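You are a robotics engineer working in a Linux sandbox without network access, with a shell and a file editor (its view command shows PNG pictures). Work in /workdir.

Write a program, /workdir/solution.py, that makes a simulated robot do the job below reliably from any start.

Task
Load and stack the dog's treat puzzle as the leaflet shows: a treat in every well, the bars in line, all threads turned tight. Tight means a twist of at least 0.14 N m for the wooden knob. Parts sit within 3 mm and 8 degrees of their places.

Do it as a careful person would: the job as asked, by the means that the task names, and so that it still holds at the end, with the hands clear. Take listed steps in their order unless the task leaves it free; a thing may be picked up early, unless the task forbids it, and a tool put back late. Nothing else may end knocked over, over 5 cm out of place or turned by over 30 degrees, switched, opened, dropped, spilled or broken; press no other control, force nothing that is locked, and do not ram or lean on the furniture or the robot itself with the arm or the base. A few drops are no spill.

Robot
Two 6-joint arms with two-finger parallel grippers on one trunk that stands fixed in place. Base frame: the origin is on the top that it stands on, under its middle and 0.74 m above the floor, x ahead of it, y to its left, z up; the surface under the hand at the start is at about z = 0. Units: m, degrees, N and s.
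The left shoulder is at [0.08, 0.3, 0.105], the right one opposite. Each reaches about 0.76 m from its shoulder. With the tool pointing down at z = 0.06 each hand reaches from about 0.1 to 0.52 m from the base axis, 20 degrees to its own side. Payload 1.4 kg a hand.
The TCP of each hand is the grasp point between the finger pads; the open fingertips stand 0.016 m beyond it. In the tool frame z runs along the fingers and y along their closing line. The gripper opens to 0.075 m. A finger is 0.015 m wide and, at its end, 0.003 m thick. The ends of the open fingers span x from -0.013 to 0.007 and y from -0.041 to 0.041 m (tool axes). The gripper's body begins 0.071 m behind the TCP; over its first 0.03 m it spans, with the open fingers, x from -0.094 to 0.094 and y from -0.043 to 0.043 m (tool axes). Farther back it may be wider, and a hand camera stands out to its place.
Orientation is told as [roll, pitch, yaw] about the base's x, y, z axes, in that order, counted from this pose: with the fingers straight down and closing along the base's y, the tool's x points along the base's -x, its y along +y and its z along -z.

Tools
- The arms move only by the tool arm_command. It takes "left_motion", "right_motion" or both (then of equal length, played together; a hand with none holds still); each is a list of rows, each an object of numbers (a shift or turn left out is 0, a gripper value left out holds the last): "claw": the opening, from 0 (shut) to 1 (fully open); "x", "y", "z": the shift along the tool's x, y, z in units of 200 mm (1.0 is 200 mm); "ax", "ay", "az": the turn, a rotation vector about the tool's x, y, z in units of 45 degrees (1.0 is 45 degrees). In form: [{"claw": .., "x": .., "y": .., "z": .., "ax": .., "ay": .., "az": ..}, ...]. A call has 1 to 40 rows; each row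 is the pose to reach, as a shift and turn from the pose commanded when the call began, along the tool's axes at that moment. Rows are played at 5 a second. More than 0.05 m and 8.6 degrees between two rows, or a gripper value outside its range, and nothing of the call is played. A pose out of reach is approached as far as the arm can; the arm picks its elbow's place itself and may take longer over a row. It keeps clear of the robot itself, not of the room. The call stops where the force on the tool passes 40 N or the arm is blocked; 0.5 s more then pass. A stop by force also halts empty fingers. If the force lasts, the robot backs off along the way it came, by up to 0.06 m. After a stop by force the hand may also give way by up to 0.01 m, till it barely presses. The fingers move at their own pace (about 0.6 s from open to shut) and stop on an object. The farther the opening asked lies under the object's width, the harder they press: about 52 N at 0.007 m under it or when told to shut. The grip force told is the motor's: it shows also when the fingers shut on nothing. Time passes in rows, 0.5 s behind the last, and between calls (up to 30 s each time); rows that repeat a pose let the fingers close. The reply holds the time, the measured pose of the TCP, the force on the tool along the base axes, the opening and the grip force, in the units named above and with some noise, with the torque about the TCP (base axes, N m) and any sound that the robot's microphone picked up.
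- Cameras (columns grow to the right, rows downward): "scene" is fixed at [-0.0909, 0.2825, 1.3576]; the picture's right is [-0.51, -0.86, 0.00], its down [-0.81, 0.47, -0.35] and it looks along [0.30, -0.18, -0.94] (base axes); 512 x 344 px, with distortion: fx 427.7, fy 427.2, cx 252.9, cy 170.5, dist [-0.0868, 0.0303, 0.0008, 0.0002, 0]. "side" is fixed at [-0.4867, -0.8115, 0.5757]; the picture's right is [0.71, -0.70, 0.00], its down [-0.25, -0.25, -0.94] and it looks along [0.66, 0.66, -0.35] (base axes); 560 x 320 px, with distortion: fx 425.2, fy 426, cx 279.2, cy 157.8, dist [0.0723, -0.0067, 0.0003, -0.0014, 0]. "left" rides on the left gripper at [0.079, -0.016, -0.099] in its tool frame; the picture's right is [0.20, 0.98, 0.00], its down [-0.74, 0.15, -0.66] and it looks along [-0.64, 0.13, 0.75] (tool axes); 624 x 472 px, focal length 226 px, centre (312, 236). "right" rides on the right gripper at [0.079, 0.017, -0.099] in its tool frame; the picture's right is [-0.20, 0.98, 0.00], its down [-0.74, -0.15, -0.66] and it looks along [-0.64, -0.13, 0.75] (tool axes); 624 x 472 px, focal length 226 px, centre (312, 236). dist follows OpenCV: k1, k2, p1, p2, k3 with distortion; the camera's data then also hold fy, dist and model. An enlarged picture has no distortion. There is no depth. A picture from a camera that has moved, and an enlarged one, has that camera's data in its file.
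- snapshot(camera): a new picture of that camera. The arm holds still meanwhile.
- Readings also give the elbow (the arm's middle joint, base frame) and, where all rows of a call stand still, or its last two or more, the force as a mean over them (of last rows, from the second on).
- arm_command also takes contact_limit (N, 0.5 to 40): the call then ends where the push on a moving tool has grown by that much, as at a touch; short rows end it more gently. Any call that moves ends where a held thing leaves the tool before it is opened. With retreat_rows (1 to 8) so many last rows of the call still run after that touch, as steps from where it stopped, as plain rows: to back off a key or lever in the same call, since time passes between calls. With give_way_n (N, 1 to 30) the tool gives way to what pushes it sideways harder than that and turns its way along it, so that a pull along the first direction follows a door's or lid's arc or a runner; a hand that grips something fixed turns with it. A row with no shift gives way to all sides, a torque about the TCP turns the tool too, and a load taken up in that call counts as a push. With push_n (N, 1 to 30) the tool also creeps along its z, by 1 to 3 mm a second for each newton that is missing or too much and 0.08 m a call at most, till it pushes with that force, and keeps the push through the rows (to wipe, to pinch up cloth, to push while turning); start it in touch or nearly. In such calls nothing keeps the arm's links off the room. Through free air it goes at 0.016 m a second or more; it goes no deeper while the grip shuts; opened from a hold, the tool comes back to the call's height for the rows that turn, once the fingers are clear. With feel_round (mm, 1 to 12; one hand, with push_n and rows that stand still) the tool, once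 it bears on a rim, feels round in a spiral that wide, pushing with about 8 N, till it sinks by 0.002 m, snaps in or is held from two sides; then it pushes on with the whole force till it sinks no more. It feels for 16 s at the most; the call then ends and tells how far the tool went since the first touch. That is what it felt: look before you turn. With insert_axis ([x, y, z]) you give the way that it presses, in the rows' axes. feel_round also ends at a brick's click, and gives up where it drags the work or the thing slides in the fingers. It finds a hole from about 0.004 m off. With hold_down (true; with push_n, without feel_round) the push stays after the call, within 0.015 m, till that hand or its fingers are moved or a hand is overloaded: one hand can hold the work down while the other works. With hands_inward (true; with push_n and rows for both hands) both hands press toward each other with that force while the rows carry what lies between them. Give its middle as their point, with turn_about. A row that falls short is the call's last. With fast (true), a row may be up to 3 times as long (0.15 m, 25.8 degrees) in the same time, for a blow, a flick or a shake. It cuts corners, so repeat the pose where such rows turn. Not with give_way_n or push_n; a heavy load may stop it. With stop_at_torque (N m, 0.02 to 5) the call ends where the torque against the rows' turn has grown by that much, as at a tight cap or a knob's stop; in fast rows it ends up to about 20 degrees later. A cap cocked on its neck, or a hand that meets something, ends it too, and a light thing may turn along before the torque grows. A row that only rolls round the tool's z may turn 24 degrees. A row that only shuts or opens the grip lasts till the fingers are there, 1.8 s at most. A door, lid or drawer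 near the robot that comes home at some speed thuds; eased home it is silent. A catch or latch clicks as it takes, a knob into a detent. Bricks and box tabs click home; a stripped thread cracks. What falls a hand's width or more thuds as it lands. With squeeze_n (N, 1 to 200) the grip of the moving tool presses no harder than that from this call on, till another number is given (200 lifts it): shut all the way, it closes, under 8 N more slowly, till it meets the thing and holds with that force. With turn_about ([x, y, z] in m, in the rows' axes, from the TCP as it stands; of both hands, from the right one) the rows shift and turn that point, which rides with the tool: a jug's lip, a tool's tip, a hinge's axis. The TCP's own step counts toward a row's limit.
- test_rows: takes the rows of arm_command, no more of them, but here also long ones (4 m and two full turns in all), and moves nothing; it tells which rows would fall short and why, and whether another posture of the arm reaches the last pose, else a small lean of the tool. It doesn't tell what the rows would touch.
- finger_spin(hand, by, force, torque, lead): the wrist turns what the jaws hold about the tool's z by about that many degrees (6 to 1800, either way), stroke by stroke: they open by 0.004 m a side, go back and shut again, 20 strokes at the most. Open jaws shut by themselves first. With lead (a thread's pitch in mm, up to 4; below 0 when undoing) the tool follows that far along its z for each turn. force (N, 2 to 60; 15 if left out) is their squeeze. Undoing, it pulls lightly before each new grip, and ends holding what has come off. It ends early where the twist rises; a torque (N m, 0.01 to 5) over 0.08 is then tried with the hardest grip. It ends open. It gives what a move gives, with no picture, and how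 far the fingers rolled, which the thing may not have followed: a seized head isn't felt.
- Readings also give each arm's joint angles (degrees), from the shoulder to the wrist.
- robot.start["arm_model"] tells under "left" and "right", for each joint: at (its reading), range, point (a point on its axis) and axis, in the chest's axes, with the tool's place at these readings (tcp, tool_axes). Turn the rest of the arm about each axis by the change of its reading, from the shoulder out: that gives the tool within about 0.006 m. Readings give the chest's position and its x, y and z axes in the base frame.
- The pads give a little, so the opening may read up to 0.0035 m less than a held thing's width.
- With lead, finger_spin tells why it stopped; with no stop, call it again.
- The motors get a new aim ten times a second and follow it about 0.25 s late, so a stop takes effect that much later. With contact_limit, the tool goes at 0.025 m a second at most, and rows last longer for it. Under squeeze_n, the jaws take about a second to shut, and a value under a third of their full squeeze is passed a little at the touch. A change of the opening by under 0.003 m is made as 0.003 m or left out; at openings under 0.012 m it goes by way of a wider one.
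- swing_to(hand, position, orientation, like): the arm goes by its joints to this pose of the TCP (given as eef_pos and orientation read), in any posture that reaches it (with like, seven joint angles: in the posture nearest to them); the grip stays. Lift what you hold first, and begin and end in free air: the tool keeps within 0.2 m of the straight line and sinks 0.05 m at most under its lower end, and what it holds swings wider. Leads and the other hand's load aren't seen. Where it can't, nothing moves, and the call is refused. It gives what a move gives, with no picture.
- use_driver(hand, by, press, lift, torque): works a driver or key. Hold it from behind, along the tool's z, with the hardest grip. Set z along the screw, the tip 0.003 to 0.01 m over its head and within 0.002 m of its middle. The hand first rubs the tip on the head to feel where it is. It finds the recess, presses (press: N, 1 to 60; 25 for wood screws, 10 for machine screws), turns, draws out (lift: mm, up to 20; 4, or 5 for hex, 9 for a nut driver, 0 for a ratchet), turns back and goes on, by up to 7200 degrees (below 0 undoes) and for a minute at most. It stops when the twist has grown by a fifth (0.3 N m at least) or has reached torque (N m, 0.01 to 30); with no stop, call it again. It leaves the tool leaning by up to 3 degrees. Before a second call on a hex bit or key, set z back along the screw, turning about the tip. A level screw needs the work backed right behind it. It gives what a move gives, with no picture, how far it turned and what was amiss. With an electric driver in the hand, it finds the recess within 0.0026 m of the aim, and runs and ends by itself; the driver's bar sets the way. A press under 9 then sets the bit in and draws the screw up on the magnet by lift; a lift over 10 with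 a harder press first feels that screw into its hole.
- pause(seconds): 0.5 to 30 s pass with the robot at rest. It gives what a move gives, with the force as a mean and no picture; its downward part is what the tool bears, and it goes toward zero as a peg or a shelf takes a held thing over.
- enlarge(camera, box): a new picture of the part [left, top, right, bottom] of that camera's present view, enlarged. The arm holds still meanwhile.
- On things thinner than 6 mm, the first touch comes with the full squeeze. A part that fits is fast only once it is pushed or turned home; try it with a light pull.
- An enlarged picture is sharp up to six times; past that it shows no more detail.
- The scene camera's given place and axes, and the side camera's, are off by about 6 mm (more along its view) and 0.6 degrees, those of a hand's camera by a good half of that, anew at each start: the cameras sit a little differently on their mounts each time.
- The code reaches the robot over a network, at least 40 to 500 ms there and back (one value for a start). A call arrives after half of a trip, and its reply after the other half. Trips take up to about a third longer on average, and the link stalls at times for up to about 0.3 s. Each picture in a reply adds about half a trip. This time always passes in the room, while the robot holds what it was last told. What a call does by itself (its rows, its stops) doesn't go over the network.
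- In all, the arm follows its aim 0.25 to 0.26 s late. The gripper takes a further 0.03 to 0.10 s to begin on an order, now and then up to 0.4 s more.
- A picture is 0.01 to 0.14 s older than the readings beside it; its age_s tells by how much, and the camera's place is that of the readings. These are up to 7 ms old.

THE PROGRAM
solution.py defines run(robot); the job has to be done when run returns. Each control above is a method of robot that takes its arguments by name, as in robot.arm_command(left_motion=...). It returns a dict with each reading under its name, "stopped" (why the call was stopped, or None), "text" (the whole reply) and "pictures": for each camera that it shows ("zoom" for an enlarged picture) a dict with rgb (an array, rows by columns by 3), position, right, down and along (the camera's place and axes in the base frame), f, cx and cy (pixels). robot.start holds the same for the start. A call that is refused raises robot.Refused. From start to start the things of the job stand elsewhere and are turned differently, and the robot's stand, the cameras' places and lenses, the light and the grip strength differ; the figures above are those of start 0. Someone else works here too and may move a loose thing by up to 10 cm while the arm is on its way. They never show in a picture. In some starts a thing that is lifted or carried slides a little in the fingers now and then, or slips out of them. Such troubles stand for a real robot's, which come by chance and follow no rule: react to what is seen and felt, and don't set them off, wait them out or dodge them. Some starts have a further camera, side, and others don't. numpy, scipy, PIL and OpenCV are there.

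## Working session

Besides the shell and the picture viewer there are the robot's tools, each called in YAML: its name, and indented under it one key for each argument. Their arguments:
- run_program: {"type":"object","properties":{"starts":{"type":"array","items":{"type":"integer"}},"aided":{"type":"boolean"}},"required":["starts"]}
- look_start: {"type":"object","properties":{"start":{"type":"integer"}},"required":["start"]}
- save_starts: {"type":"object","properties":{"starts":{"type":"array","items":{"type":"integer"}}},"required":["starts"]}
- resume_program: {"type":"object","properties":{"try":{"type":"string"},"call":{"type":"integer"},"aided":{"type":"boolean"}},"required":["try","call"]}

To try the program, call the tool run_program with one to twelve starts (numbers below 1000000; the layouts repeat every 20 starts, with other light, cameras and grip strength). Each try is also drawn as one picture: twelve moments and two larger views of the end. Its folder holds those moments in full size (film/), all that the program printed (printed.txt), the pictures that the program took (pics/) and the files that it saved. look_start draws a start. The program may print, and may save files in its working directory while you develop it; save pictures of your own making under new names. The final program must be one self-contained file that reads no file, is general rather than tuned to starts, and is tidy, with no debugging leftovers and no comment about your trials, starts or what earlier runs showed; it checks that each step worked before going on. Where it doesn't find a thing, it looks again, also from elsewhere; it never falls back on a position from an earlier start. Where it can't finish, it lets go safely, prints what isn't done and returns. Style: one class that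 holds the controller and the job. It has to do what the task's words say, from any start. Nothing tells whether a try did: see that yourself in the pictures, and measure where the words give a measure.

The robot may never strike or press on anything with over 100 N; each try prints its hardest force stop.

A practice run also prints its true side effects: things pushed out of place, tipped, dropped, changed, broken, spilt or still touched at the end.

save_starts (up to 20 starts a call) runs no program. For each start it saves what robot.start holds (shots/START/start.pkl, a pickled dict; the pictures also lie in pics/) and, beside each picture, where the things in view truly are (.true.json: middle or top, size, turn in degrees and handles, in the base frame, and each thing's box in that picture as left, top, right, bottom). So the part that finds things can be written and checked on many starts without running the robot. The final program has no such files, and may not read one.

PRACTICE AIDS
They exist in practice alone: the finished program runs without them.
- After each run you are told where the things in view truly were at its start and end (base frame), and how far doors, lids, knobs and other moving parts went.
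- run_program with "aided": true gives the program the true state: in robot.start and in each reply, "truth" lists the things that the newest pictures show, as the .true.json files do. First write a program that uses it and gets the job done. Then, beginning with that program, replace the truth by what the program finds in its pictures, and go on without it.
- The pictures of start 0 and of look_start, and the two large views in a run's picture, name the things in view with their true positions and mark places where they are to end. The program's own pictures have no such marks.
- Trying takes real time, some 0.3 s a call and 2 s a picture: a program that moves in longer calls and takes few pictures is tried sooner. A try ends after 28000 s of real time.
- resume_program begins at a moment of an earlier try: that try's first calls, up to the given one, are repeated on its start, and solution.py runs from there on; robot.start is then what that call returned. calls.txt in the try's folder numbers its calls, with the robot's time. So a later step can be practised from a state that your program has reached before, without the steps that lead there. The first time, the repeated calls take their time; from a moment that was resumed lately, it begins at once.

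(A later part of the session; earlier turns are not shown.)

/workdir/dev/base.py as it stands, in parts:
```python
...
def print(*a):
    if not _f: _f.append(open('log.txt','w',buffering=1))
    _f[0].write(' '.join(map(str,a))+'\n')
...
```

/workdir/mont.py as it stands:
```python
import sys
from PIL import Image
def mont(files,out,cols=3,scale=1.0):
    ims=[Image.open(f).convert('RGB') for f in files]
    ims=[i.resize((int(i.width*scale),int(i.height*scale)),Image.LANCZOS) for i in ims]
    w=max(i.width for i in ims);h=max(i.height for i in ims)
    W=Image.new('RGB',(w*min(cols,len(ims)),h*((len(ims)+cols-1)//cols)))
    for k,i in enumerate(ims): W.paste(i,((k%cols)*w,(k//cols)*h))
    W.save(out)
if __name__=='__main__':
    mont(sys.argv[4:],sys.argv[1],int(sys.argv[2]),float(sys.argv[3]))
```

run_program:
  starts: [401,402,403,406,409,410,411,412,413,415,416,418]

```text
start 401: the program ran to its end; ended at 767 s after 285 calls; force stops 0; side effects: none; picture: runs/067_start401/film.png
truly, at the start (base frame, m): treat puzzle base middle [0.302, -0.051, 0.049], turned -12.0 degrees; beige dog treat middle [0.418, -0.221, 0.011], turned -57.0 degrees; beige dog treat middle [0.367, -0.266, 0.011], turned 132.0 degrees; blue treat bar middle [0.38, 0.28, 0.015], turned -90.0 degrees; brown dog treat middle [0.391, -0.397, 0.007], turned 67.0 degrees; brown dog treat middle [0.356, -0.345, 0.011], turned 169.0 degrees; yellow treat bar middle [0.465, 0.28, 0.015], turned -90.0 degrees; green dog treat middle [0.311, -0.197, 0.011], turned 142.0 degrees; green dog treat middle [0.318, -0.394, 0.007], turned 3.0 degrees; red cover bar middle [0.295, 0.28, 0.011], turned -90.0 degrees; wooden knob middle [0.452, -0.275, 0.02],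 turned 90.0 degrees; puzzle parts tray middle [0.38, 0.28, 0.007], turned -90.0 degrees; dog treat tray middle [0.37, -0.275, 0.007], turned -90.0 degrees; leaflet middle [0.635, 0.04, 0.133], turned -92.0 degrees
truly, at the end (base frame, m): treat puzzle base middle [0.302, -0.051, 0.049], turned -13.0 degrees; beige dog treat middle [0.369, -0.067, 0.018], turned -12.0 degrees; beige dog treat middle [0.236, -0.037, 0.018], turned 167.0 degrees; blue treat bar middle [0.302, -0.052, 0.039], turned -12.0 degrees; brown dog treat middle [0.367, -0.067, 0.04], turned -12.0 degrees; brown dog treat middle [0.237, -0.037, 0.04], turned 168.0 degrees; yellow treat bar middle [0.301, -0.051, 0.061], turned 168.0 degrees; green dog treat middle [0.236, -0.037, 0.062], turned 168.0 degrees; green dog treat middle [0.368, -0.066, 0.062], turned -12.0 degrees; red cover bar middle [0.302, -0.052, 0.079], turned -12.0 degrees; wooden knob middle [0.302, -0.051, 0.103], turned 128.0 degrees; puzzle parts tray middle [0.38, 0.28, 0.007], turned -90.0 degrees
The puzzle is loaded, in line and tight.

start 402: the program ran to its end; ended at 776 s after 279 calls; force stops 0; side effects: none; picture: runs/067_start402/film.png
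truly, at the start (base frame, m): treat puzzle base middle [0.268, 0.031, 0.049], turned 18.0 degrees; beige dog treat middle [0.409, -0.313, 0.011], turned -71.0 degrees; beige dog treat middle [0.259, -0.286, 0.011], turned -93.0 degrees; blue treat bar middle [0.33, 0.33, 0.015], turned -90.0 degrees; brown dog treat middle [0.262, -0.223, 0.011], turned 125.0 degrees; brown dog treat middle [0.311, -0.288, 0.011], turned -84.0 degrees; yellow treat bar middle [0.415, 0.33, 0.015], turned -90.0 degrees; green dog treat middle [0.242, -0.106, 0.007], turned 149.0 degrees; green dog treat middle [0.363, -0.29, 0.011], turned -75.0 degrees; red cover bar middle [0.245, 0.33, 0.011], turned -90.0 degrees; wooden knob middle [0.413, -0.234, 0.02], turned 92.0 degrees; puzzle parts tray middle [0.33, 0.33, 0.007], turned -90.0 degrees; dog treat tray middle [0.331, -0.237, 0.007], turned -88.0 degrees; leaflet middle [0.58, 0.04, 0.133], turned -90.0 degrees; ice pop stand middle [0.545, 0.48, -0.171], turned -90.0 degrees
truly, at the end (base frame, m): treat puzzle base middle [0.268, 0.031, 0.049], turned 18.0 degrees; beige dog treat middle [0.333, 0.051, 0.018], turned 19.0 degrees; beige dog treat middle [0.204, 0.01, 0.018], turned -162.0 degrees; blue treat bar middle [0.267, 0.031, 0.039], turned -162.0 degrees; brown dog treat middle [0.203, 0.01, 0.04], turned -162.0 degrees; brown dog treat middle [0.333, 0.051, 0.04], turned -162.0 degrees; yellow treat bar middle [0.268, 0.032, 0.061], turned -163.0 degrees; green dog treat middle [0.204, 0.011, 0.062], turned -161.0 degrees; green dog treat middle [0.333, 0.052, 0.062], turned 17.0 degrees; red cover bar middle [0.267, 0.031, 0.079], turned -162.0 degrees; wooden knob middle [0.268, 0.031, 0.103], turned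 126.0 degrees; puzzle parts tray middle [0.33, 0.33, 0.007], turned -90.0 degrees; dog treat tray middle [0.331, -0.238, 0.007], turned -88.0 degrees
The puzzle is loaded, in line and tight.

start 403: the program ran to its end; ended at 904 s after 327 calls; force stops 0; side effects: none; picture: runs/067_start403/film.png
truly, at the start (base frame, m): treat puzzle base middle [0.313, 0.054, 0.049], turned 167.0 degrees; beige dog treat middle [0.411, -0.101, 0.011], turned 75.0 degrees; beige dog treat middle [0.344, -0.214, 0.011], turned -138.0 degrees; blue treat bar middle [0.38, 0.38, 0.015], turned -90.0 degrees; brown dog treat middle [0.296, -0.125, 0.011], turned -86.0 degrees; brown dog treat middle [0.289, -0.293, 0.007], turned 172.0 degrees; yellow treat bar middle [0.465, 0.38, 0.015], turned -90.0 degrees; green dog treat middle [0.348, -0.129, 0.011], turned -95.0 degrees; green dog treat middle [0.444, -0.26, 0.011], turned -176.0 degrees; red cover bar middle [0.295, 0.38, 0.011], turned -90.0 degrees; wooden knob middle [0.452, -0.175, 0.02], turned 90.0 degrees; puzzle parts tray middle [0.38, 0.38, 0.007], turned -90.0 degrees; dog treat tray middle [0.37, -0.175, 0.007], turned -90.0 degrees; leaflet middle [0.636, 0.026, 0.133], turned -91.0 degrees
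truly, at the end (base frame, m): treat puzzle base middle [0.313, 0.054, 0.049], turned 167.0 degrees; beige dog treat middle [0.38, 0.039, 0.018], turned -12.0 degrees; beige dog treat middle [0.247, 0.069, 0.018], turned 168.0 degrees; blue treat bar middle [0.313, 0.053, 0.039], turned 167.0 degrees; brown dog treat middle [0.379, 0.039, 0.04], turned 167.0 degrees; brown dog treat middle [0.247, 0.068, 0.04], turned 167.0 degrees; yellow treat bar middle [0.313, 0.053, 0.061], turned 167.0 degrees; green dog treat middle [0.381, 0.037, 0.062], turned 166.0 degrees; green dog treat middle [0.247, 0.069, 0.062], turned 167.0 degrees; red cover bar middle [0.312, 0.054, 0.079], turned 167.0 degrees; wooden knob middle [0.313, 0.054, 0.103], turned 110.0 degrees; puzzle parts tray middle [0.38, 0.38, 0.007], turned -90.0 degrees
The puzzle is loaded, in line and tight.

start 406: the program ran to its end; ended at 846 s after 313 calls; force stops 0; side effects: none; picture: runs/067_start406/film.png
truly, at the start (base frame, m): treat puzzle base middle [0.336, 0.035, 0.049], turned -28.0 degrees; beige dog treat middle [0.415, -0.277, 0.011], turned 44.0 degrees; beige dog treat middle [0.397, -0.339, 0.007], turned -8.0 degrees; blue treat bar middle [0.38, 0.33, 0.015], turned -90.0 degrees; brown dog treat middle [0.296, -0.175, 0.011], turned -86.0 degrees; brown dog treat middle [0.331, -0.245, 0.011], turned -164.0 degrees; yellow treat bar middle [0.465, 0.33, 0.015], turned -90.0 degrees; green dog treat middle [0.35, -0.146, 0.011], turned 108.0 degrees; green dog treat middle [0.303, -0.309, 0.011], turned -178.0 degrees; red cover bar middle [0.295, 0.33, 0.011], turned -90.0 degrees; wooden knob middle [0.452, -0.225, 0.02], turned 90.0 degrees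; puzzle parts tray middle [0.38, 0.33, 0.007], turned -90.0 degrees; dog treat tray middle [0.37, -0.225, 0.007], turned -90.0 degrees; leaflet middle [0.63, -0.041, 0.133], turned -90.0 degrees
truly, at the end (base frame, m): treat puzzle base middle [0.336, 0.035, 0.049], turned -28.0 degrees; beige dog treat middle [0.277, 0.065, 0.018], turned -28.0 degrees; beige dog treat middle [0.398, 0.002, 0.018], turned 152.0 degrees; blue treat bar middle [0.337, 0.035, 0.039], turned 152.0 degrees; brown dog treat middle [0.277, 0.065, 0.04], turned 152.0 degrees; brown dog treat middle [0.396, 0.003, 0.04], turned 152.0 degrees; yellow treat bar middle [0.337, 0.035, 0.061], turned 152.0 degrees; green dog treat middle [0.397, 0.003, 0.062], turned -28.0 degrees; green dog treat middle [0.279, 0.066, 0.062], turned -28.0 degrees; red cover bar middle [0.337, 0.035, 0.079], turned 152.0 degrees; wooden knob middle [0.336, 0.035, 0.103], turned 144.0 degrees; puzzle parts tray middle [0.38, 0.33, 0.007], turned -90.0 degrees; dog treat tray middle [0.37, -0.225, 0.007], turned -90.0 degrees
The puzzle is loaded, in line and tight.

start 409: the program ran to its end; ended at 804 s after 313 calls; force stops 0; side effects: none; picture: runs/067_start409/film.png
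truly, at the start (base frame, m): treat puzzle base middle [0.249, 0.122, 0.049], turned -165.0 degrees; beige dog treat middle [0.3, -0.121, 0.011], turned -77.0 degrees; beige dog treat middle [0.196, -0.221, 0.011], turned -95.0 degrees; blue treat bar middle [0.28, 0.38, 0.015], turned -90.0 degrees; brown dog treat middle [0.208, -0.17, 0.011], turned 85.0 degrees; brown dog treat middle [0.275, -0.2, 0.011], turned -128.0 degrees; yellow treat bar middle [0.365, 0.38, 0.015], turned -90.0 degrees; green dog treat middle [0.252, -0.055, 0.007], turned 89.0 degrees; green dog treat middle [0.275, -0.293, 0.007], turned 161.0 degrees; red cover bar middle [0.195, 0.38, 0.011], turned -90.0 degrees; wooden knob middle [0.352, -0.175, 0.02], turned 90.0 degrees; puzzle parts tray middle [0.28, 0.38, 0.007], turned -90.0 degrees; dog treat tray middle [0.27, -0.175, 0.007], turned -90.0 degrees; leaflet middle [0.531, 0.096, 0.133], turned -91.0 degrees; ice pop stand middle [0.495, 0.53, -0.171], turned -90.0 degrees
truly, at the end (base frame, m): treat puzzle base middle [0.249, 0.122, 0.049], turned -165.0 degrees; beige dog treat middle [0.314, 0.14, 0.018], turned 15.0 degrees; beige dog treat middle [0.185, 0.105, 0.018], turned -164.0 degrees; blue treat bar middle [0.248, 0.122, 0.039], turned -165.0 degrees; brown dog treat middle [0.315, 0.139, 0.04], turned -166.0 degrees; brown dog treat middle [0.184, 0.105, 0.04], turned -165.0 degrees; yellow treat bar middle [0.249, 0.122, 0.061], turned -165.0 degrees; green dog treat middle [0.314, 0.14, 0.062], turned -165.0 degrees; green dog treat middle [0.185, 0.103, 0.062], turned -165.0 degrees; red cover bar middle [0.248, 0.122, 0.079], turned -165.0 degrees; wooden knob middle [0.249, 0.122, 0.103], turned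 138.0 degrees; puzzle parts tray middle [0.28, 0.38, 0.007], turned -90.0 degrees; dog treat tray middle [0.27, -0.175, 0.007], turned -90.0 degrees
The puzzle is loaded, in line and tight.

start 410: the program ran to its end; ended at 914 s after 341 calls; force stops 0; side effects: none; picture: runs/067_start410/film.png
truly, at the start (base frame, m): treat puzzle base middle [0.358, 0.088, 0.049], turned -91.0 degrees; beige dog treat middle [0.262, -0.061, 0.007], turned 18.0 degrees; beige dog treat middle [0.234, -0.186, 0.011], turned 163.0 degrees; blue treat bar middle [0.33, 0.38, 0.015], turned -90.0 degrees; brown dog treat middle [0.251, -0.144, 0.011], turned 12.0 degrees; brown dog treat middle [0.383, -0.297, 0.007], turned 98.0 degrees; yellow treat bar middle [0.415, 0.38, 0.015], turned -90.0 degrees; green dog treat middle [0.306, -0.197, 0.011], turned 179.0 degrees; green dog treat middle [0.344, -0.126, 0.011], turned 30.0 degrees; red cover bar middle [0.245, 0.38, 0.011], turned -90.0 degrees; wooden knob middle [0.402, -0.175, 0.02], turned 90.0 degrees; puzzle parts tray middle [0.33, 0.38, 0.007], turned -90.0 degrees; dog treat tray middle [0.32, -0.175, 0.007], turned -90.0 degrees; leaflet middle [0.586, 0.101, 0.133], turned -88.0 degrees
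truly, at the end (base frame, m): treat puzzle base middle [0.358, 0.088, 0.049], turned -91.0 degrees; beige dog treat middle [0.358, 0.021, 0.018], turned 89.0 degrees; beige dog treat middle [0.358, 0.156, 0.018], turned 89.0 degrees; blue treat bar middle [0.357, 0.088, 0.039], turned 89.0 degrees; brown dog treat middle [0.356, 0.022, 0.04], turned 89.0 degrees; brown dog treat middle [0.358, 0.157, 0.04], turned 89.0 degrees; yellow treat bar middle [0.357, 0.088, 0.061], turned 89.0 degrees; green dog treat middle [0.359, 0.156, 0.062], turned 89.0 degrees; green dog treat middle [0.357, 0.022, 0.062], turned 89.0 degrees; red cover bar middle [0.358, 0.088, 0.079], turned 89.0 degrees; wooden knob middle [0.358, 0.088, 0.103], turned 130.0 degrees; puzzle parts tray middle [0.33, 0.38, 0.007], turned -90.0 degrees
Setback: the red bar isn't where it should be
The puzzle is loaded, in line and tight.

start 411: the program ran to its end; ended at 886 s after 338 calls; force stops 0; side effects: none; picture: runs/067_start411/film.png
truly, at the start (base frame, m): treat puzzle base middle [0.351, 0.076, 0.049], turned -20.0 degrees; beige dog treat middle [0.436, -0.17, 0.011], turned 73.0 degrees; beige dog treat middle [0.393, -0.199, 0.011], turned 75.0 degrees; blue treat bar middle [0.38, 0.33, 0.015], turned -90.0 degrees; brown dog treat middle [0.401, -0.273, 0.011], turned -163.0 degrees; brown dog treat middle [0.326, -0.235, 0.011], turned -162.0 degrees; yellow treat bar middle [0.465, 0.33, 0.015], turned -90.0 degrees; green dog treat middle [0.365, -0.343, 0.007], turned -49.0 degrees; green dog treat middle [0.347, -0.148, 0.011], turned 104.0 degrees; red cover bar middle [0.295, 0.33, 0.011], turned -90.0 degrees; wooden knob middle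 [0.452, -0.225, 0.02], turned 90.0 degrees; puzzle parts tray middle [0.38, 0.33, 0.007], turned -90.0 degrees; dog treat tray middle [0.37, -0.225, 0.007], turned -90.0 degrees; leaflet middle [0.636, 0.035, 0.133], turned -91.0 degrees; ice pop stand middle [0.595, 0.48, -0.171], turned -90.0 degrees
truly, at the end (base frame, m): treat puzzle base middle [0.351, 0.076, 0.049], turned -20.0 degrees; beige dog treat middle [0.289, 0.1, 0.018], turned -18.0 degrees; beige dog treat middle [0.415, 0.054, 0.018], turned -21.0 degrees; blue treat bar middle [0.351, 0.077, 0.039], turned 160.0 degrees; brown dog treat middle [0.415, 0.054, 0.04], turned -20.0 degrees; brown dog treat middle [0.288, 0.099, 0.04], turned 161.0 degrees; yellow treat bar middle [0.351, 0.076, 0.061], turned 160.0 degrees; red cover bar middle [0.351, 0.076, 0.079], turned 160.0 degrees; wooden knob middle [0.351, 0.076, 0.103], turned 106.0 degrees; puzzle parts tray middle [0.38, 0.33, 0.007], turned -90.0 degrees
The puzzle is loaded, in line and tight.

start 412: the program ran to its end; ended at 847 s after 283 calls; force stops 0; side effects: none; picture: runs/067_start412/film.png
truly, at the start (base frame, m): treat puzzle base middle [0.299, -0.03, 0.049], turned 29.0 degrees; beige dog treat middle [0.406, -0.252, 0.011], turned -71.0 degrees; beige dog treat middle [0.305, -0.373, 0.011], turned -4.0 degrees; blue treat bar middle [0.38, 0.23, 0.015], turned -90.0 degrees; brown dog treat middle [0.318, -0.321, 0.011], turned 31.0 degrees; brown dog treat middle [0.297, -0.264, 0.011], turned -168.0 degrees; yellow treat bar middle [0.465, 0.23, 0.015], turned -90.0 degrees; green dog treat middle [0.337, -0.441, 0.007], turned 33.0 degrees; green dog treat middle [0.391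, -0.38, 0.011], turned -178.0 degrees; red cover bar middle [0.295, 0.23, 0.011], turned -90.0 degrees; wooden knob middle [0.464, -0.3, 0.02], turned 96.0 degrees; dog treat tray middle [0.382, -0.309, 0.007], turned -84.0 degrees; puzzle parts tray middle [0.38, 0.23, 0.007], turned -90.0 degrees; leaflet middle [0.639, -0.051, 0.133], turned -91.0 degrees
truly, at the end (base frame, m): treat puzzle base middle [0.299, -0.03, 0.049], turned 29.0 degrees; beige dog treat middle [0.239, -0.062, 0.018], turned 29.0 degrees; beige dog treat middle [0.359, 0.003, 0.018], turned 29.0 degrees; blue treat bar middle [0.298, -0.03, 0.039], turned 29.0 degrees; brown dog treat middle [0.358, 0.003, 0.04], turned 29.0 degrees; brown dog treat middle [0.239, -0.062, 0.04], turned -151.0 degrees; yellow treat bar middle [0.298, -0.03, 0.061], turned 28.0 degrees; green dog treat middle [0.358, 0.003, 0.062], turned 29.0 degrees; green dog treat middle [0.239, -0.062, 0.062], turned -151.0 degrees; red cover bar middle [0.298, -0.03, 0.079], turned 29.0 degrees; wooden knob middle [0.299, -0.03, 0.103], turned 161.0 degrees; dog treat tray middle [0.382, -0.309, 0.007], turned -84.0 degrees; puzzle parts tray middle [0.38, 0.23, 0.007], turned -90.0 degrees
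The puzzle is loaded, in line and tight.

start 413: the program ran to its end; ended at 759 s after 292 calls; force stops 0; side effects: none; picture: runs/067_start413/film.png
truly, at the start (base frame, m): treat puzzle base middle [0.403, -0.006, 0.049], turned -106.0 degrees; beige dog treat middle [0.41, -0.205, 0.011], turned -64.0 degrees; beige dog treat middle [0.296, -0.321, 0.011], turned -95.0 degrees; blue treat bar middle [0.38, 0.28, 0.015], turned -90.0 degrees; brown dog treat middle [0.275, -0.228, 0.011], turned 126.0 degrees; brown dog treat middle [0.348, -0.325, 0.011], turned -86.0 degrees; yellow treat bar middle [0.465, 0.28, 0.015], turned -90.0 degrees; green dog treat middle [0.348, -0.229, 0.011], turned -95.0 degrees; green dog treat middle [0.424, -0.351, 0.011], turned 14.0 degrees; red cover bar middle [0.295, 0.28, 0.011], turned -90.0 degrees; wooden knob middle [0.452, -0.275, 0.02], turned 90.0 degrees; puzzle parts tray middle [0.38, 0.28, 0.007], turned -90.0 degrees; dog treat tray middle [0.37, -0.275, 0.007], turned -90.0 degrees; leaflet middle [0.623, -0.086, 0.133], turned -91.0 degrees; cooling tray middle [0.595, -0.43, -0.188], turned -90.0 degrees
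truly, at the end (base frame, m): treat puzzle base middle [0.403, -0.006, 0.049], turned -106.0 degrees; beige dog treat middle [0.422, 0.06, 0.018], turned 74.0 degrees; beige dog treat middle [0.385, -0.069, 0.018], turned 72.0 degrees; blue treat bar middle [0.404, -0.006, 0.039], turned -106.0 degrees; brown dog treat middle [0.423, 0.06, 0.04], turned -105.0 degrees; brown dog treat middle [0.384, -0.071, 0.04], turned 73.0 degrees; yellow treat bar middle [0.403, -0.005, 0.061], turned -106.0 degrees; green dog treat middle [0.385, -0.068, 0.062], turned -106.0 degrees; green dog treat middle [0.422, 0.061, 0.062], turned 74.0 degrees; red cover bar middle [0.403, -0.005, 0.079], turned -107.0 degrees; wooden knob middle [0.403, -0.006, 0.103], turned 127.0 degrees; dog treat tray middle [0.37, -0.275, 0.007], turned -90.0 degrees
The puzzle is loaded, in line and tight.

start 415: the program ran to its end; ended at 743 s after 292 calls; force stops 0; side effects: none; picture: runs/067_start415/film.png
truly, at the start (base frame, m): treat puzzle base middle [0.28, 0.112, 0.049], turned 36.0 degrees; beige dog treat middle [0.386, -0.103, 0.011], turned -146.0 degrees; beige dog treat middle [0.234, -0.198, 0.011], turned 104.0 degrees; blue treat bar middle [0.33, 0.38, 0.015], turned -90.0 degrees; brown dog treat middle [0.276, -0.133, 0.011], turned -110.0 degrees; brown dog treat middle [0.346, -0.254, 0.011], turned 83.0 degrees; yellow treat bar middle [0.415, 0.38, 0.015], turned -90.0 degrees; green dog treat middle [0.336, -0.144, 0.011], turned -63.0 degrees; green dog treat middle [0.279, -0.293, 0.007], turned -148.0 degrees; red cover bar middle [0.245, 0.38, 0.011], turned -90.0 degrees; wooden knob middle [0.402, -0.175, 0.02], turned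 90.0 degrees; puzzle parts tray middle [0.33, 0.38, 0.007], turned -90.0 degrees; dog treat tray middle [0.32, -0.175, 0.007], turned -90.0 degrees; leaflet middle [0.584, 0.091, 0.133], turned -90.0 degrees
truly, at the end (base frame, m): treat puzzle base middle [0.28, 0.112, 0.049], turned 36.0 degrees; beige dog treat middle [0.335, 0.152, 0.018], turned -144.0 degrees; beige dog treat middle [0.225, 0.073, 0.018], turned 36.0 degrees; blue treat bar middle [0.28, 0.112, 0.039], turned -143.0 degrees; brown dog treat middle [0.333, 0.155, 0.04], turned 37.0 degrees; brown dog treat middle [0.226, 0.073, 0.04], turned 38.0 degrees; yellow treat bar middle [0.279, 0.112, 0.061], turned -144.0 degrees; green dog treat middle [0.334, 0.154, 0.062], turned 36.0 degrees; green dog treat middle [0.225, 0.072, 0.062], turned -143.0 degrees; red cover bar middle [0.279, 0.112, 0.079], turned -143.0 degrees; wooden knob middle [0.28, 0.112, 0.103], turned 126.0 degrees; puzzle parts tray middle [0.33, 0.38, 0.007], turned -90.0 degrees; dog treat tray middle [0.32, -0.175, 0.007], turned -90.0 degrees
The puzzle is loaded, in line and tight.

start 416: the program ran to its end; ended at 773 s after 306 calls; force stops 0; side effects: none; picture: runs/067_start416/film.png
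truly, at the start (base frame, m): treat puzzle base middle [0.27, 0.055, 0.049], turned 21.0 degrees; beige dog treat middle [0.291, -0.211, 0.011], turned 164.0 degrees; beige dog treat middle [0.276, -0.299, 0.011], turned -93.0 degrees; blue treat bar middle [0.28, 0.33, 0.015], turned -90.0 degrees; brown dog treat middle [0.193, -0.158, 0.011], turned 87.0 degrees; brown dog treat middle [0.271, -0.107, 0.007], turned 122.0 degrees; yellow treat bar middle [0.365, 0.33, 0.015], turned -90.0 degrees; green dog treat middle [0.248, -0.179, 0.011], turned -95.0 degrees; green dog treat middle [0.335, -0.347, 0.007], turned -68.0 degrees; red cover bar middle [0.195, 0.33, 0.011], turned -90.0 degrees; wooden knob middle [0.352, -0.225, 0.02], turned 90.0 degrees; puzzle parts tray middle [0.28, 0.33, 0.007], turned -90.0 degrees; dog treat tray middle [0.27, -0.225, 0.007], turned -90.0 degrees; leaflet middle [0.533, 0.043, 0.133], turned -90.0 degrees; ice pop stand middle [0.495, 0.48, -0.171], turned -90.0 degrees; perch ring middle [0.23, 0.47, -0.186], turned 90.0 degrees
truly, at the end (base frame, m): treat puzzle base middle [0.27, 0.055, 0.049], turned 21.0 degrees; beige dog treat middle [0.334, 0.08, 0.018], turned -159.0 degrees; beige dog treat middle [0.207, 0.031, 0.018], turned -159.0 degrees; blue treat bar middle [0.27, 0.055, 0.039], turned -159.0 degrees; brown dog treat middle [0.333, 0.08, 0.04], turned 21.0 degrees; brown dog treat middle [0.205, 0.031, 0.04], turned -158.0 degrees; yellow treat bar middle [0.271, 0.055, 0.061], turned -159.0 degrees; green dog treat middle [0.334, 0.079, 0.062], turned -159.0 degrees; red cover bar middle [0.27, 0.055, 0.079], turned 21.0 degrees; wooden knob middle [0.27, 0.055, 0.103], turned 151.0 degrees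; puzzle parts tray middle [0.28, 0.33, 0.007], turned -90.0 degrees; dog treat tray middle [0.27, -0.225, 0.007], turned -90.0 degrees; perch tray middle [0.2, 0.47, -0.188], turned -90.0 degrees; perch ring middle [0.23, 0.47, -0.186], turned 90.0 degrees
The puzzle is loaded, in line and tight.

start 418: the program ran to its end; ended at 843 s after 288 calls; force stops 0; side effects: none; picture: runs/067_start418/film.png
truly, at the start (base frame, m): treat puzzle base middle [0.314, 0.055, 0.049], turned 174.0 degrees; beige dog treat middle [0.398, -0.13, 0.011], turned -75.0 degrees; beige dog treat middle [0.298, -0.233, 0.011], turned -93.0 degrees; blue treat bar middle [0.38, 0.33, 0.015], turned -90.0 degrees; brown dog treat middle [0.337, -0.19, 0.011], turned -176.0 degrees; brown dog treat middle [0.388, -0.188, 0.011], turned -4.0 degrees; yellow treat bar middle [0.465, 0.33, 0.015], turned -90.0 degrees; green dog treat middle [0.346, -0.14, 0.011], turned -93.0 degrees; green dog treat middle [0.434, -0.248, 0.011], turned 166.0 degrees; red cover bar middle [0.295, 0.33, 0.011], turned -90.0 degrees; wooden knob middle [0.452, -0.182, 0.02], turned 92.0 degrees; puzzle parts tray middle [0.38, 0.33, 0.007], turned -90.0 degrees; dog treat tray middle [0.37, -0.185, 0.007], turned -88.0 degrees; leaflet middle [0.629, 0.062, 0.133], turned -90.0 degrees; cooling tray middle [0.595, -0.38, -0.188], turned -90.0 degrees
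truly, at the end (base frame, m): treat puzzle base middle [0.313, 0.055, 0.049], turned 174.0 degrees; beige dog treat middle [0.246, 0.062, 0.018], turned 175.0 degrees; beige dog treat middle [0.381, 0.049, 0.018], turned 175.0 degrees; blue treat bar middle [0.313, 0.055, 0.039], turned 174.0 degrees; brown dog treat middle [0.382, 0.048, 0.04], turned 174.0 degrees; brown dog treat middle [0.247, 0.061, 0.04], turned -6.0 degrees; yellow treat bar middle [0.313, 0.055, 0.061], turned 174.0 degrees; green dog treat middle [0.246, 0.063, 0.062], turned 174.0 degrees; green dog treat middle [0.382, 0.049, 0.062], turned 174.0 degrees; red cover bar middle [0.313, 0.055, 0.079], turned 174.0 degrees; wooden knob middle [0.313, 0.055, 0.103], turned 140.0 degrees; puzzle parts tray middle [0.38, 0.33, 0.007], turned -90.0 degrees
The puzzle is loaded, in line and tight.
```

```bash
cd /workdir && ls runs/067_start411 runs/067_start411/film; ls runs/067_start411/pics | grep png | tail -32 | tr '\n' ' '; echo; cat runs/067_start410/printed.txt; cat > /tmp/m.py <<'E'
import numpy as np
D={401:((.302,-.051,-12.5),[(.369,-.067),(.236,-.037)],(.302,-.052,-12),[(.367,-.067),(.237,-.037)],(.301,-.051,168),[(.236,-.037),(.368,-.066)]),
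402:((.268,.031,18),[(.333,.051),(.204,.01)],(.267,.031,-162),[(.203,.01),(.333,.051)],(.268,.032,-163),[(.204,.011),(.333,.052)]),
403:((.313,.054,167),[(.38,.039),(.247,.069)],(.313,.053,167),[(.379,.039),(.247,.068)],(.313,.053,167),[(.381,.037),(.247,.069)]),
406:((.336,.035,-28),[(.277,.065),(.398,.002)],(.337,.035,152),[(.277,.065),(.396,.003)],(.337,.035,152),[(.397,.003),(.279,.066)]),
409:((.249,.122,-165),[(.314,.14),(.185,.105)],(.248,.122,-165),[(.315,.139),(.184,.105)],(.249,.122,-165),[(.314,.14),(.185,.103)]),
410:((.358,.088,-91),[(.358,.021),(.358,.156)],(.357,.088,89),[(.356,.022),(.358,.157)],(.357,.088,89),[(.359,.156),(.357,.022)]),
411:((.351,.076,-20),[(.289,.1),(.415,.054)],(.351,.077,160),[(.415,.054),(.288,.099)],(.351,.076,160),[]),
412:((.299,-.03,29),[(.239,-.062),(.359,.003)],(.298,-.03,29),[(.358,.003),(.239,-.062)],(.298,-.03,28),[(.358,.003),(.239,-.062)]),
413:((.403,-.006,-106),[(.422,.06),(.385,-.069)],(.404,-.006,-106),[(.423,.06),(.384,-.071)],(.403,-.005,-106),[(.385,-.068),(.422,.061)]),
415:((.28,.112,36),[(.335,.152),(.225,.073)],(.28,.112,-143),[(.333,.155),(.226,.073)],(.279,.112,-144),[(.334,.154),(.225,.072)]),
416:((.27,.055,21),[(.334,.08),(.207,.031)],(.27,.055,-159),[(.333,.08),(.205,.031)],(.271,.055,-159),[(.334,.079)]),
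418:((.313,.055,174),[(.246,.062),(.381,.049)],(.313,.055,174),[(.382,.048),(.247,.061)],(.313,.055,174),[(.246,.063),(.382,.049)])}
for k,v in D.items():
    o=[]
    for s,ts in zip(v[::2],v[1::2]):
        a=np.radians(s[2]);d=.068*np.array([np.cos(a),np.sin(a)])
        o+=[min(np.linalg.norm(np.array(t)-s[:2]-g*d) for g in(1,-1))*1e3 for t in ts]
    print(k,np.round(o,1))
E
python3 /tmp/m.py
```

```text
runs/067_start411:
calls.txt
film
film.png
pics
printed.txt
solution.py

runs/067_start411/film:
00_0s.png
01_42s.png
02_82s.png
03_108s.png
04_144s.png
05_211s.png
06_268s.png
07_378s.png
08_474s.png
09_588s.png
10_833s.png
11_886s.png
142_zoom.png 149_zoom.png 150_zoom.png 162_zoom.png 165_zoom.png 172_zoom.png 173_zoom.png 186_zoom.png 190_zoom.png 196_zoom.png 197_zoom.png 207_zoom.png 209_zoom.png 216_zoom.png 217_zoom.png 228_zoom.png 231_zoom.png 233_zoom.png 247_zoom.png 254_zoom.png 255_zoom.png 265_zoom.png 267_zoom.png 273_zoom.png 274_zoom.png 284_zoom.png 287_zoom.png 294_zoom.png 295_zoom.png 314_zoom.png 317_zoom.png 386_zoom.png 
Setback: the red bar isn't where it should be
The puzzle is loaded, in line and tight.
401 [1.4 0.8 1.7 1.7 1.5 1. ]
402 [1.1 0.7 0.7 1.7 1.5 0.1]
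403 [0.8 0.4 1.3 0.4 1.9 0.7]
406 [2.2 2.2 1.9 1.  0.1 2.2]
409 [0.8 1.8 1.4 1.8 0.8 2.2]
410 [1.5 1.2 2.  1.  0.8 2.3]
411 [2.  1.3 0.3 1.5]
412 [1.1 0.5 0.5 1.1 1.1 1. ]
413 [0.7 2.5 0.7 1.3 2.5 0.7]
415 [0.  1.  2.5 1.9 2.  1. ]
416 [0.8 0.6 0.8 1.6 0.6]
418 [0.6 1.2 1.4 2.  1.1 1.8]
```

View /workdir/runs/067_start411/film.png

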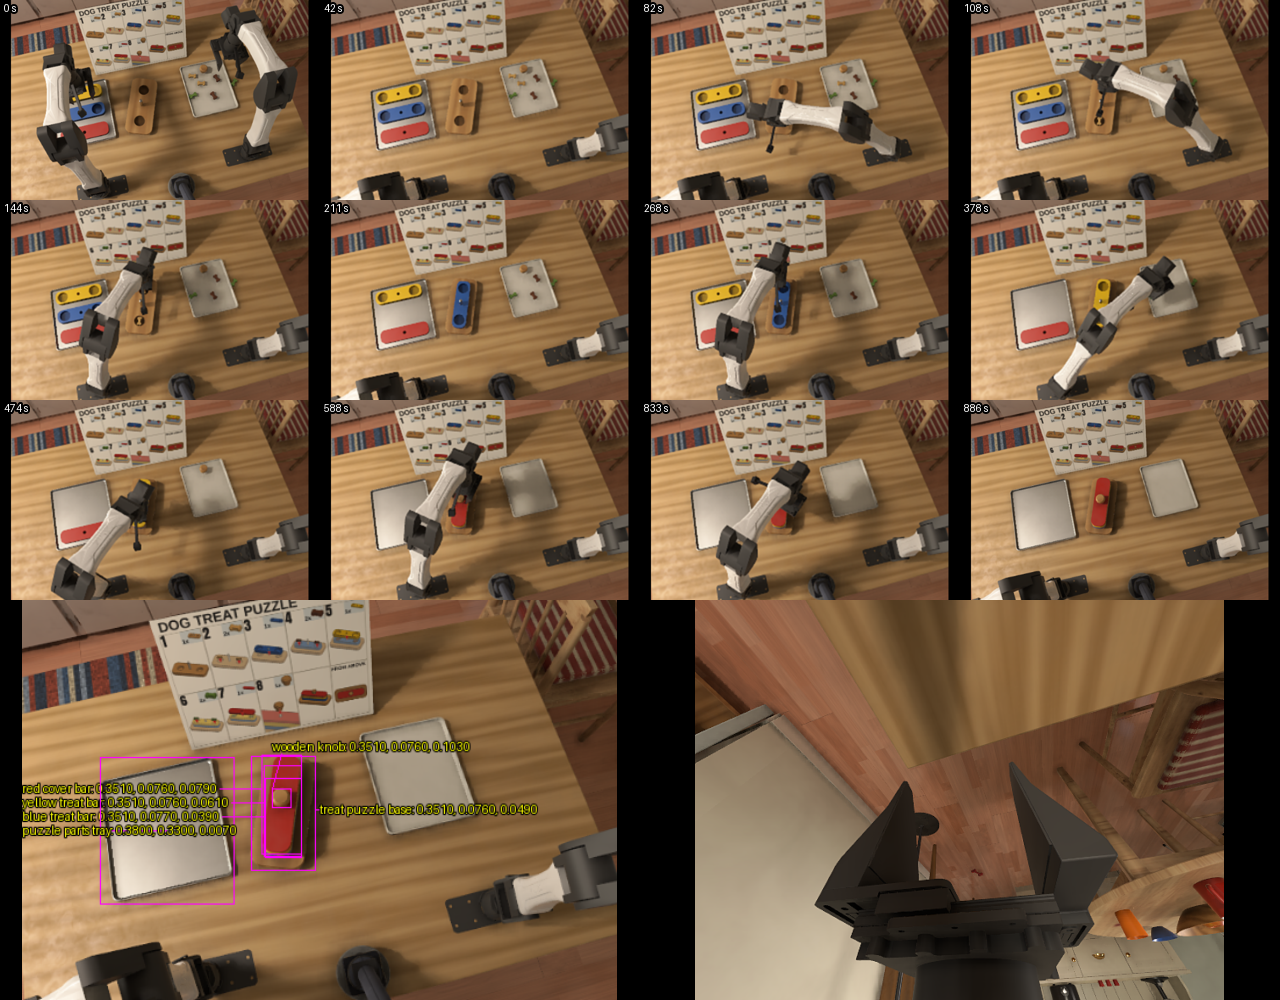

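```bash
cd /workdir && ls runs/067_start416/pics | grep png | tail -16 | tr '\n' ' '; echo; ls runs/067_start410/pics | grep png | tail -28 | tr '\n' ' '; echo; a=$(ls runs/067_start416/pics/*.png | tail -12 | head -3); python3 mont.py view/m.png 3 0.7 runs/067_start411/pics/{228,265,274}_zoom.png $a
```

```text
187_zoom.png 200_zoom.png 203_zoom.png 209_zoom.png 210_zoom.png 231_zoom.png 234_zoom.png 243_zoom.png 244_zoom.png 255_zoom.png 258_zoom.png 265_zoom.png 266_zoom.png 286_zoom.png 290_zoom.png 354_zoom.png 
196_zoom.png 205_zoom.png 209_zoom.png 215_zoom.png 216_zoom.png 227_zoom.png 229_zoom.png 243_zoom.png 249_zoom.png 250_zoom.png 258_zoom.png 260_zoom.png 262_zoom.png 264_zoom.png 265_zoom.png 266_zoom.png 267_zoom.png 268_zoom.png 271_zoom.png 277_zoom.png 278_zoom.png 288_zoom.png 291_zoom.png 297_zoom.png 298_zoom.png 320_zoom.png 324_zoom.png 391_zoom.png 
```

View /workdir/view/m.png

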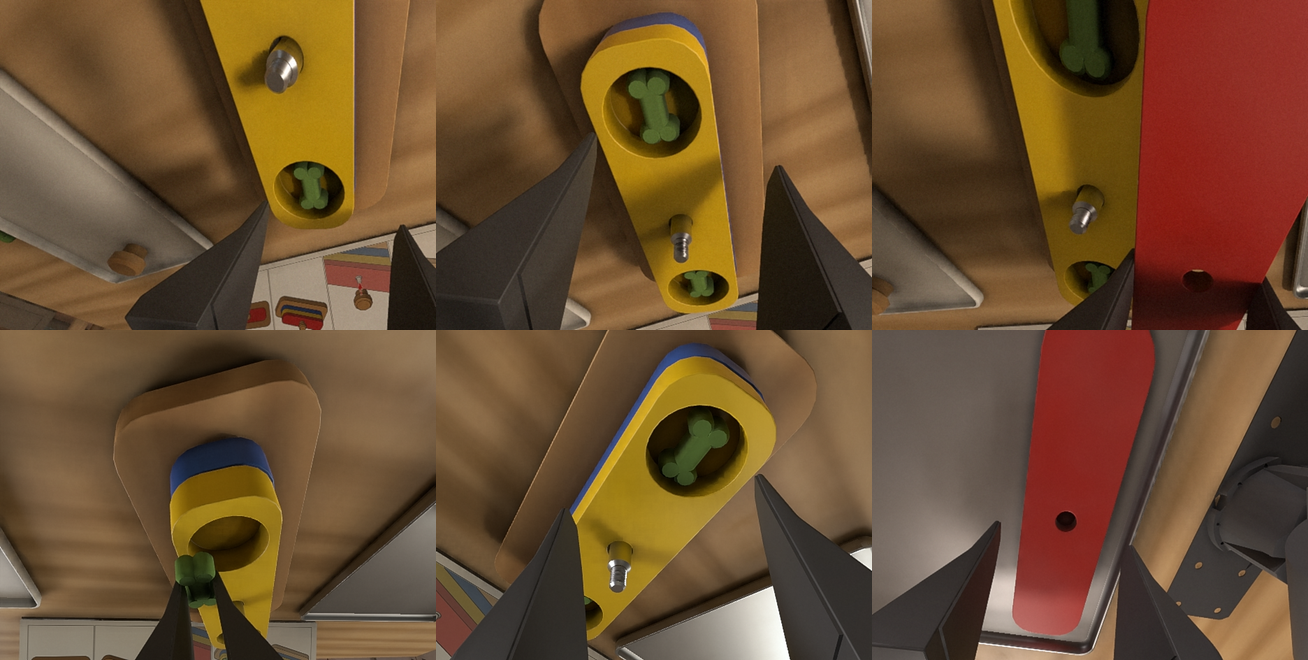

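```bash
cd /workdir && python3 mont.py view/m.png 3 0.7 runs/067_start410/pics/{258,260,262,264,267,268}_zoom.png; sed -n '256,272p' runs/067_start410/calls.txt | cut -c1-140
```

```text
256 567.6 s enlarge
257 570.1 s arm_command
258 572.7 s arm_command
259 574.3 s arm_command
260 576.1 s arm_command
261 578.1 s arm_command
262 579.1 s arm_command
263 580.9 s arm_command
264 582.0 s arm_command
265 583.0 s arm_command
266 584.0 s arm_command
267 586.0 s arm_command
268 587.0 s arm_command
269 588.2 s arm_command
270 589.2 s arm_command
271 591.0 s arm_command
272 592.1 s arm_command
```

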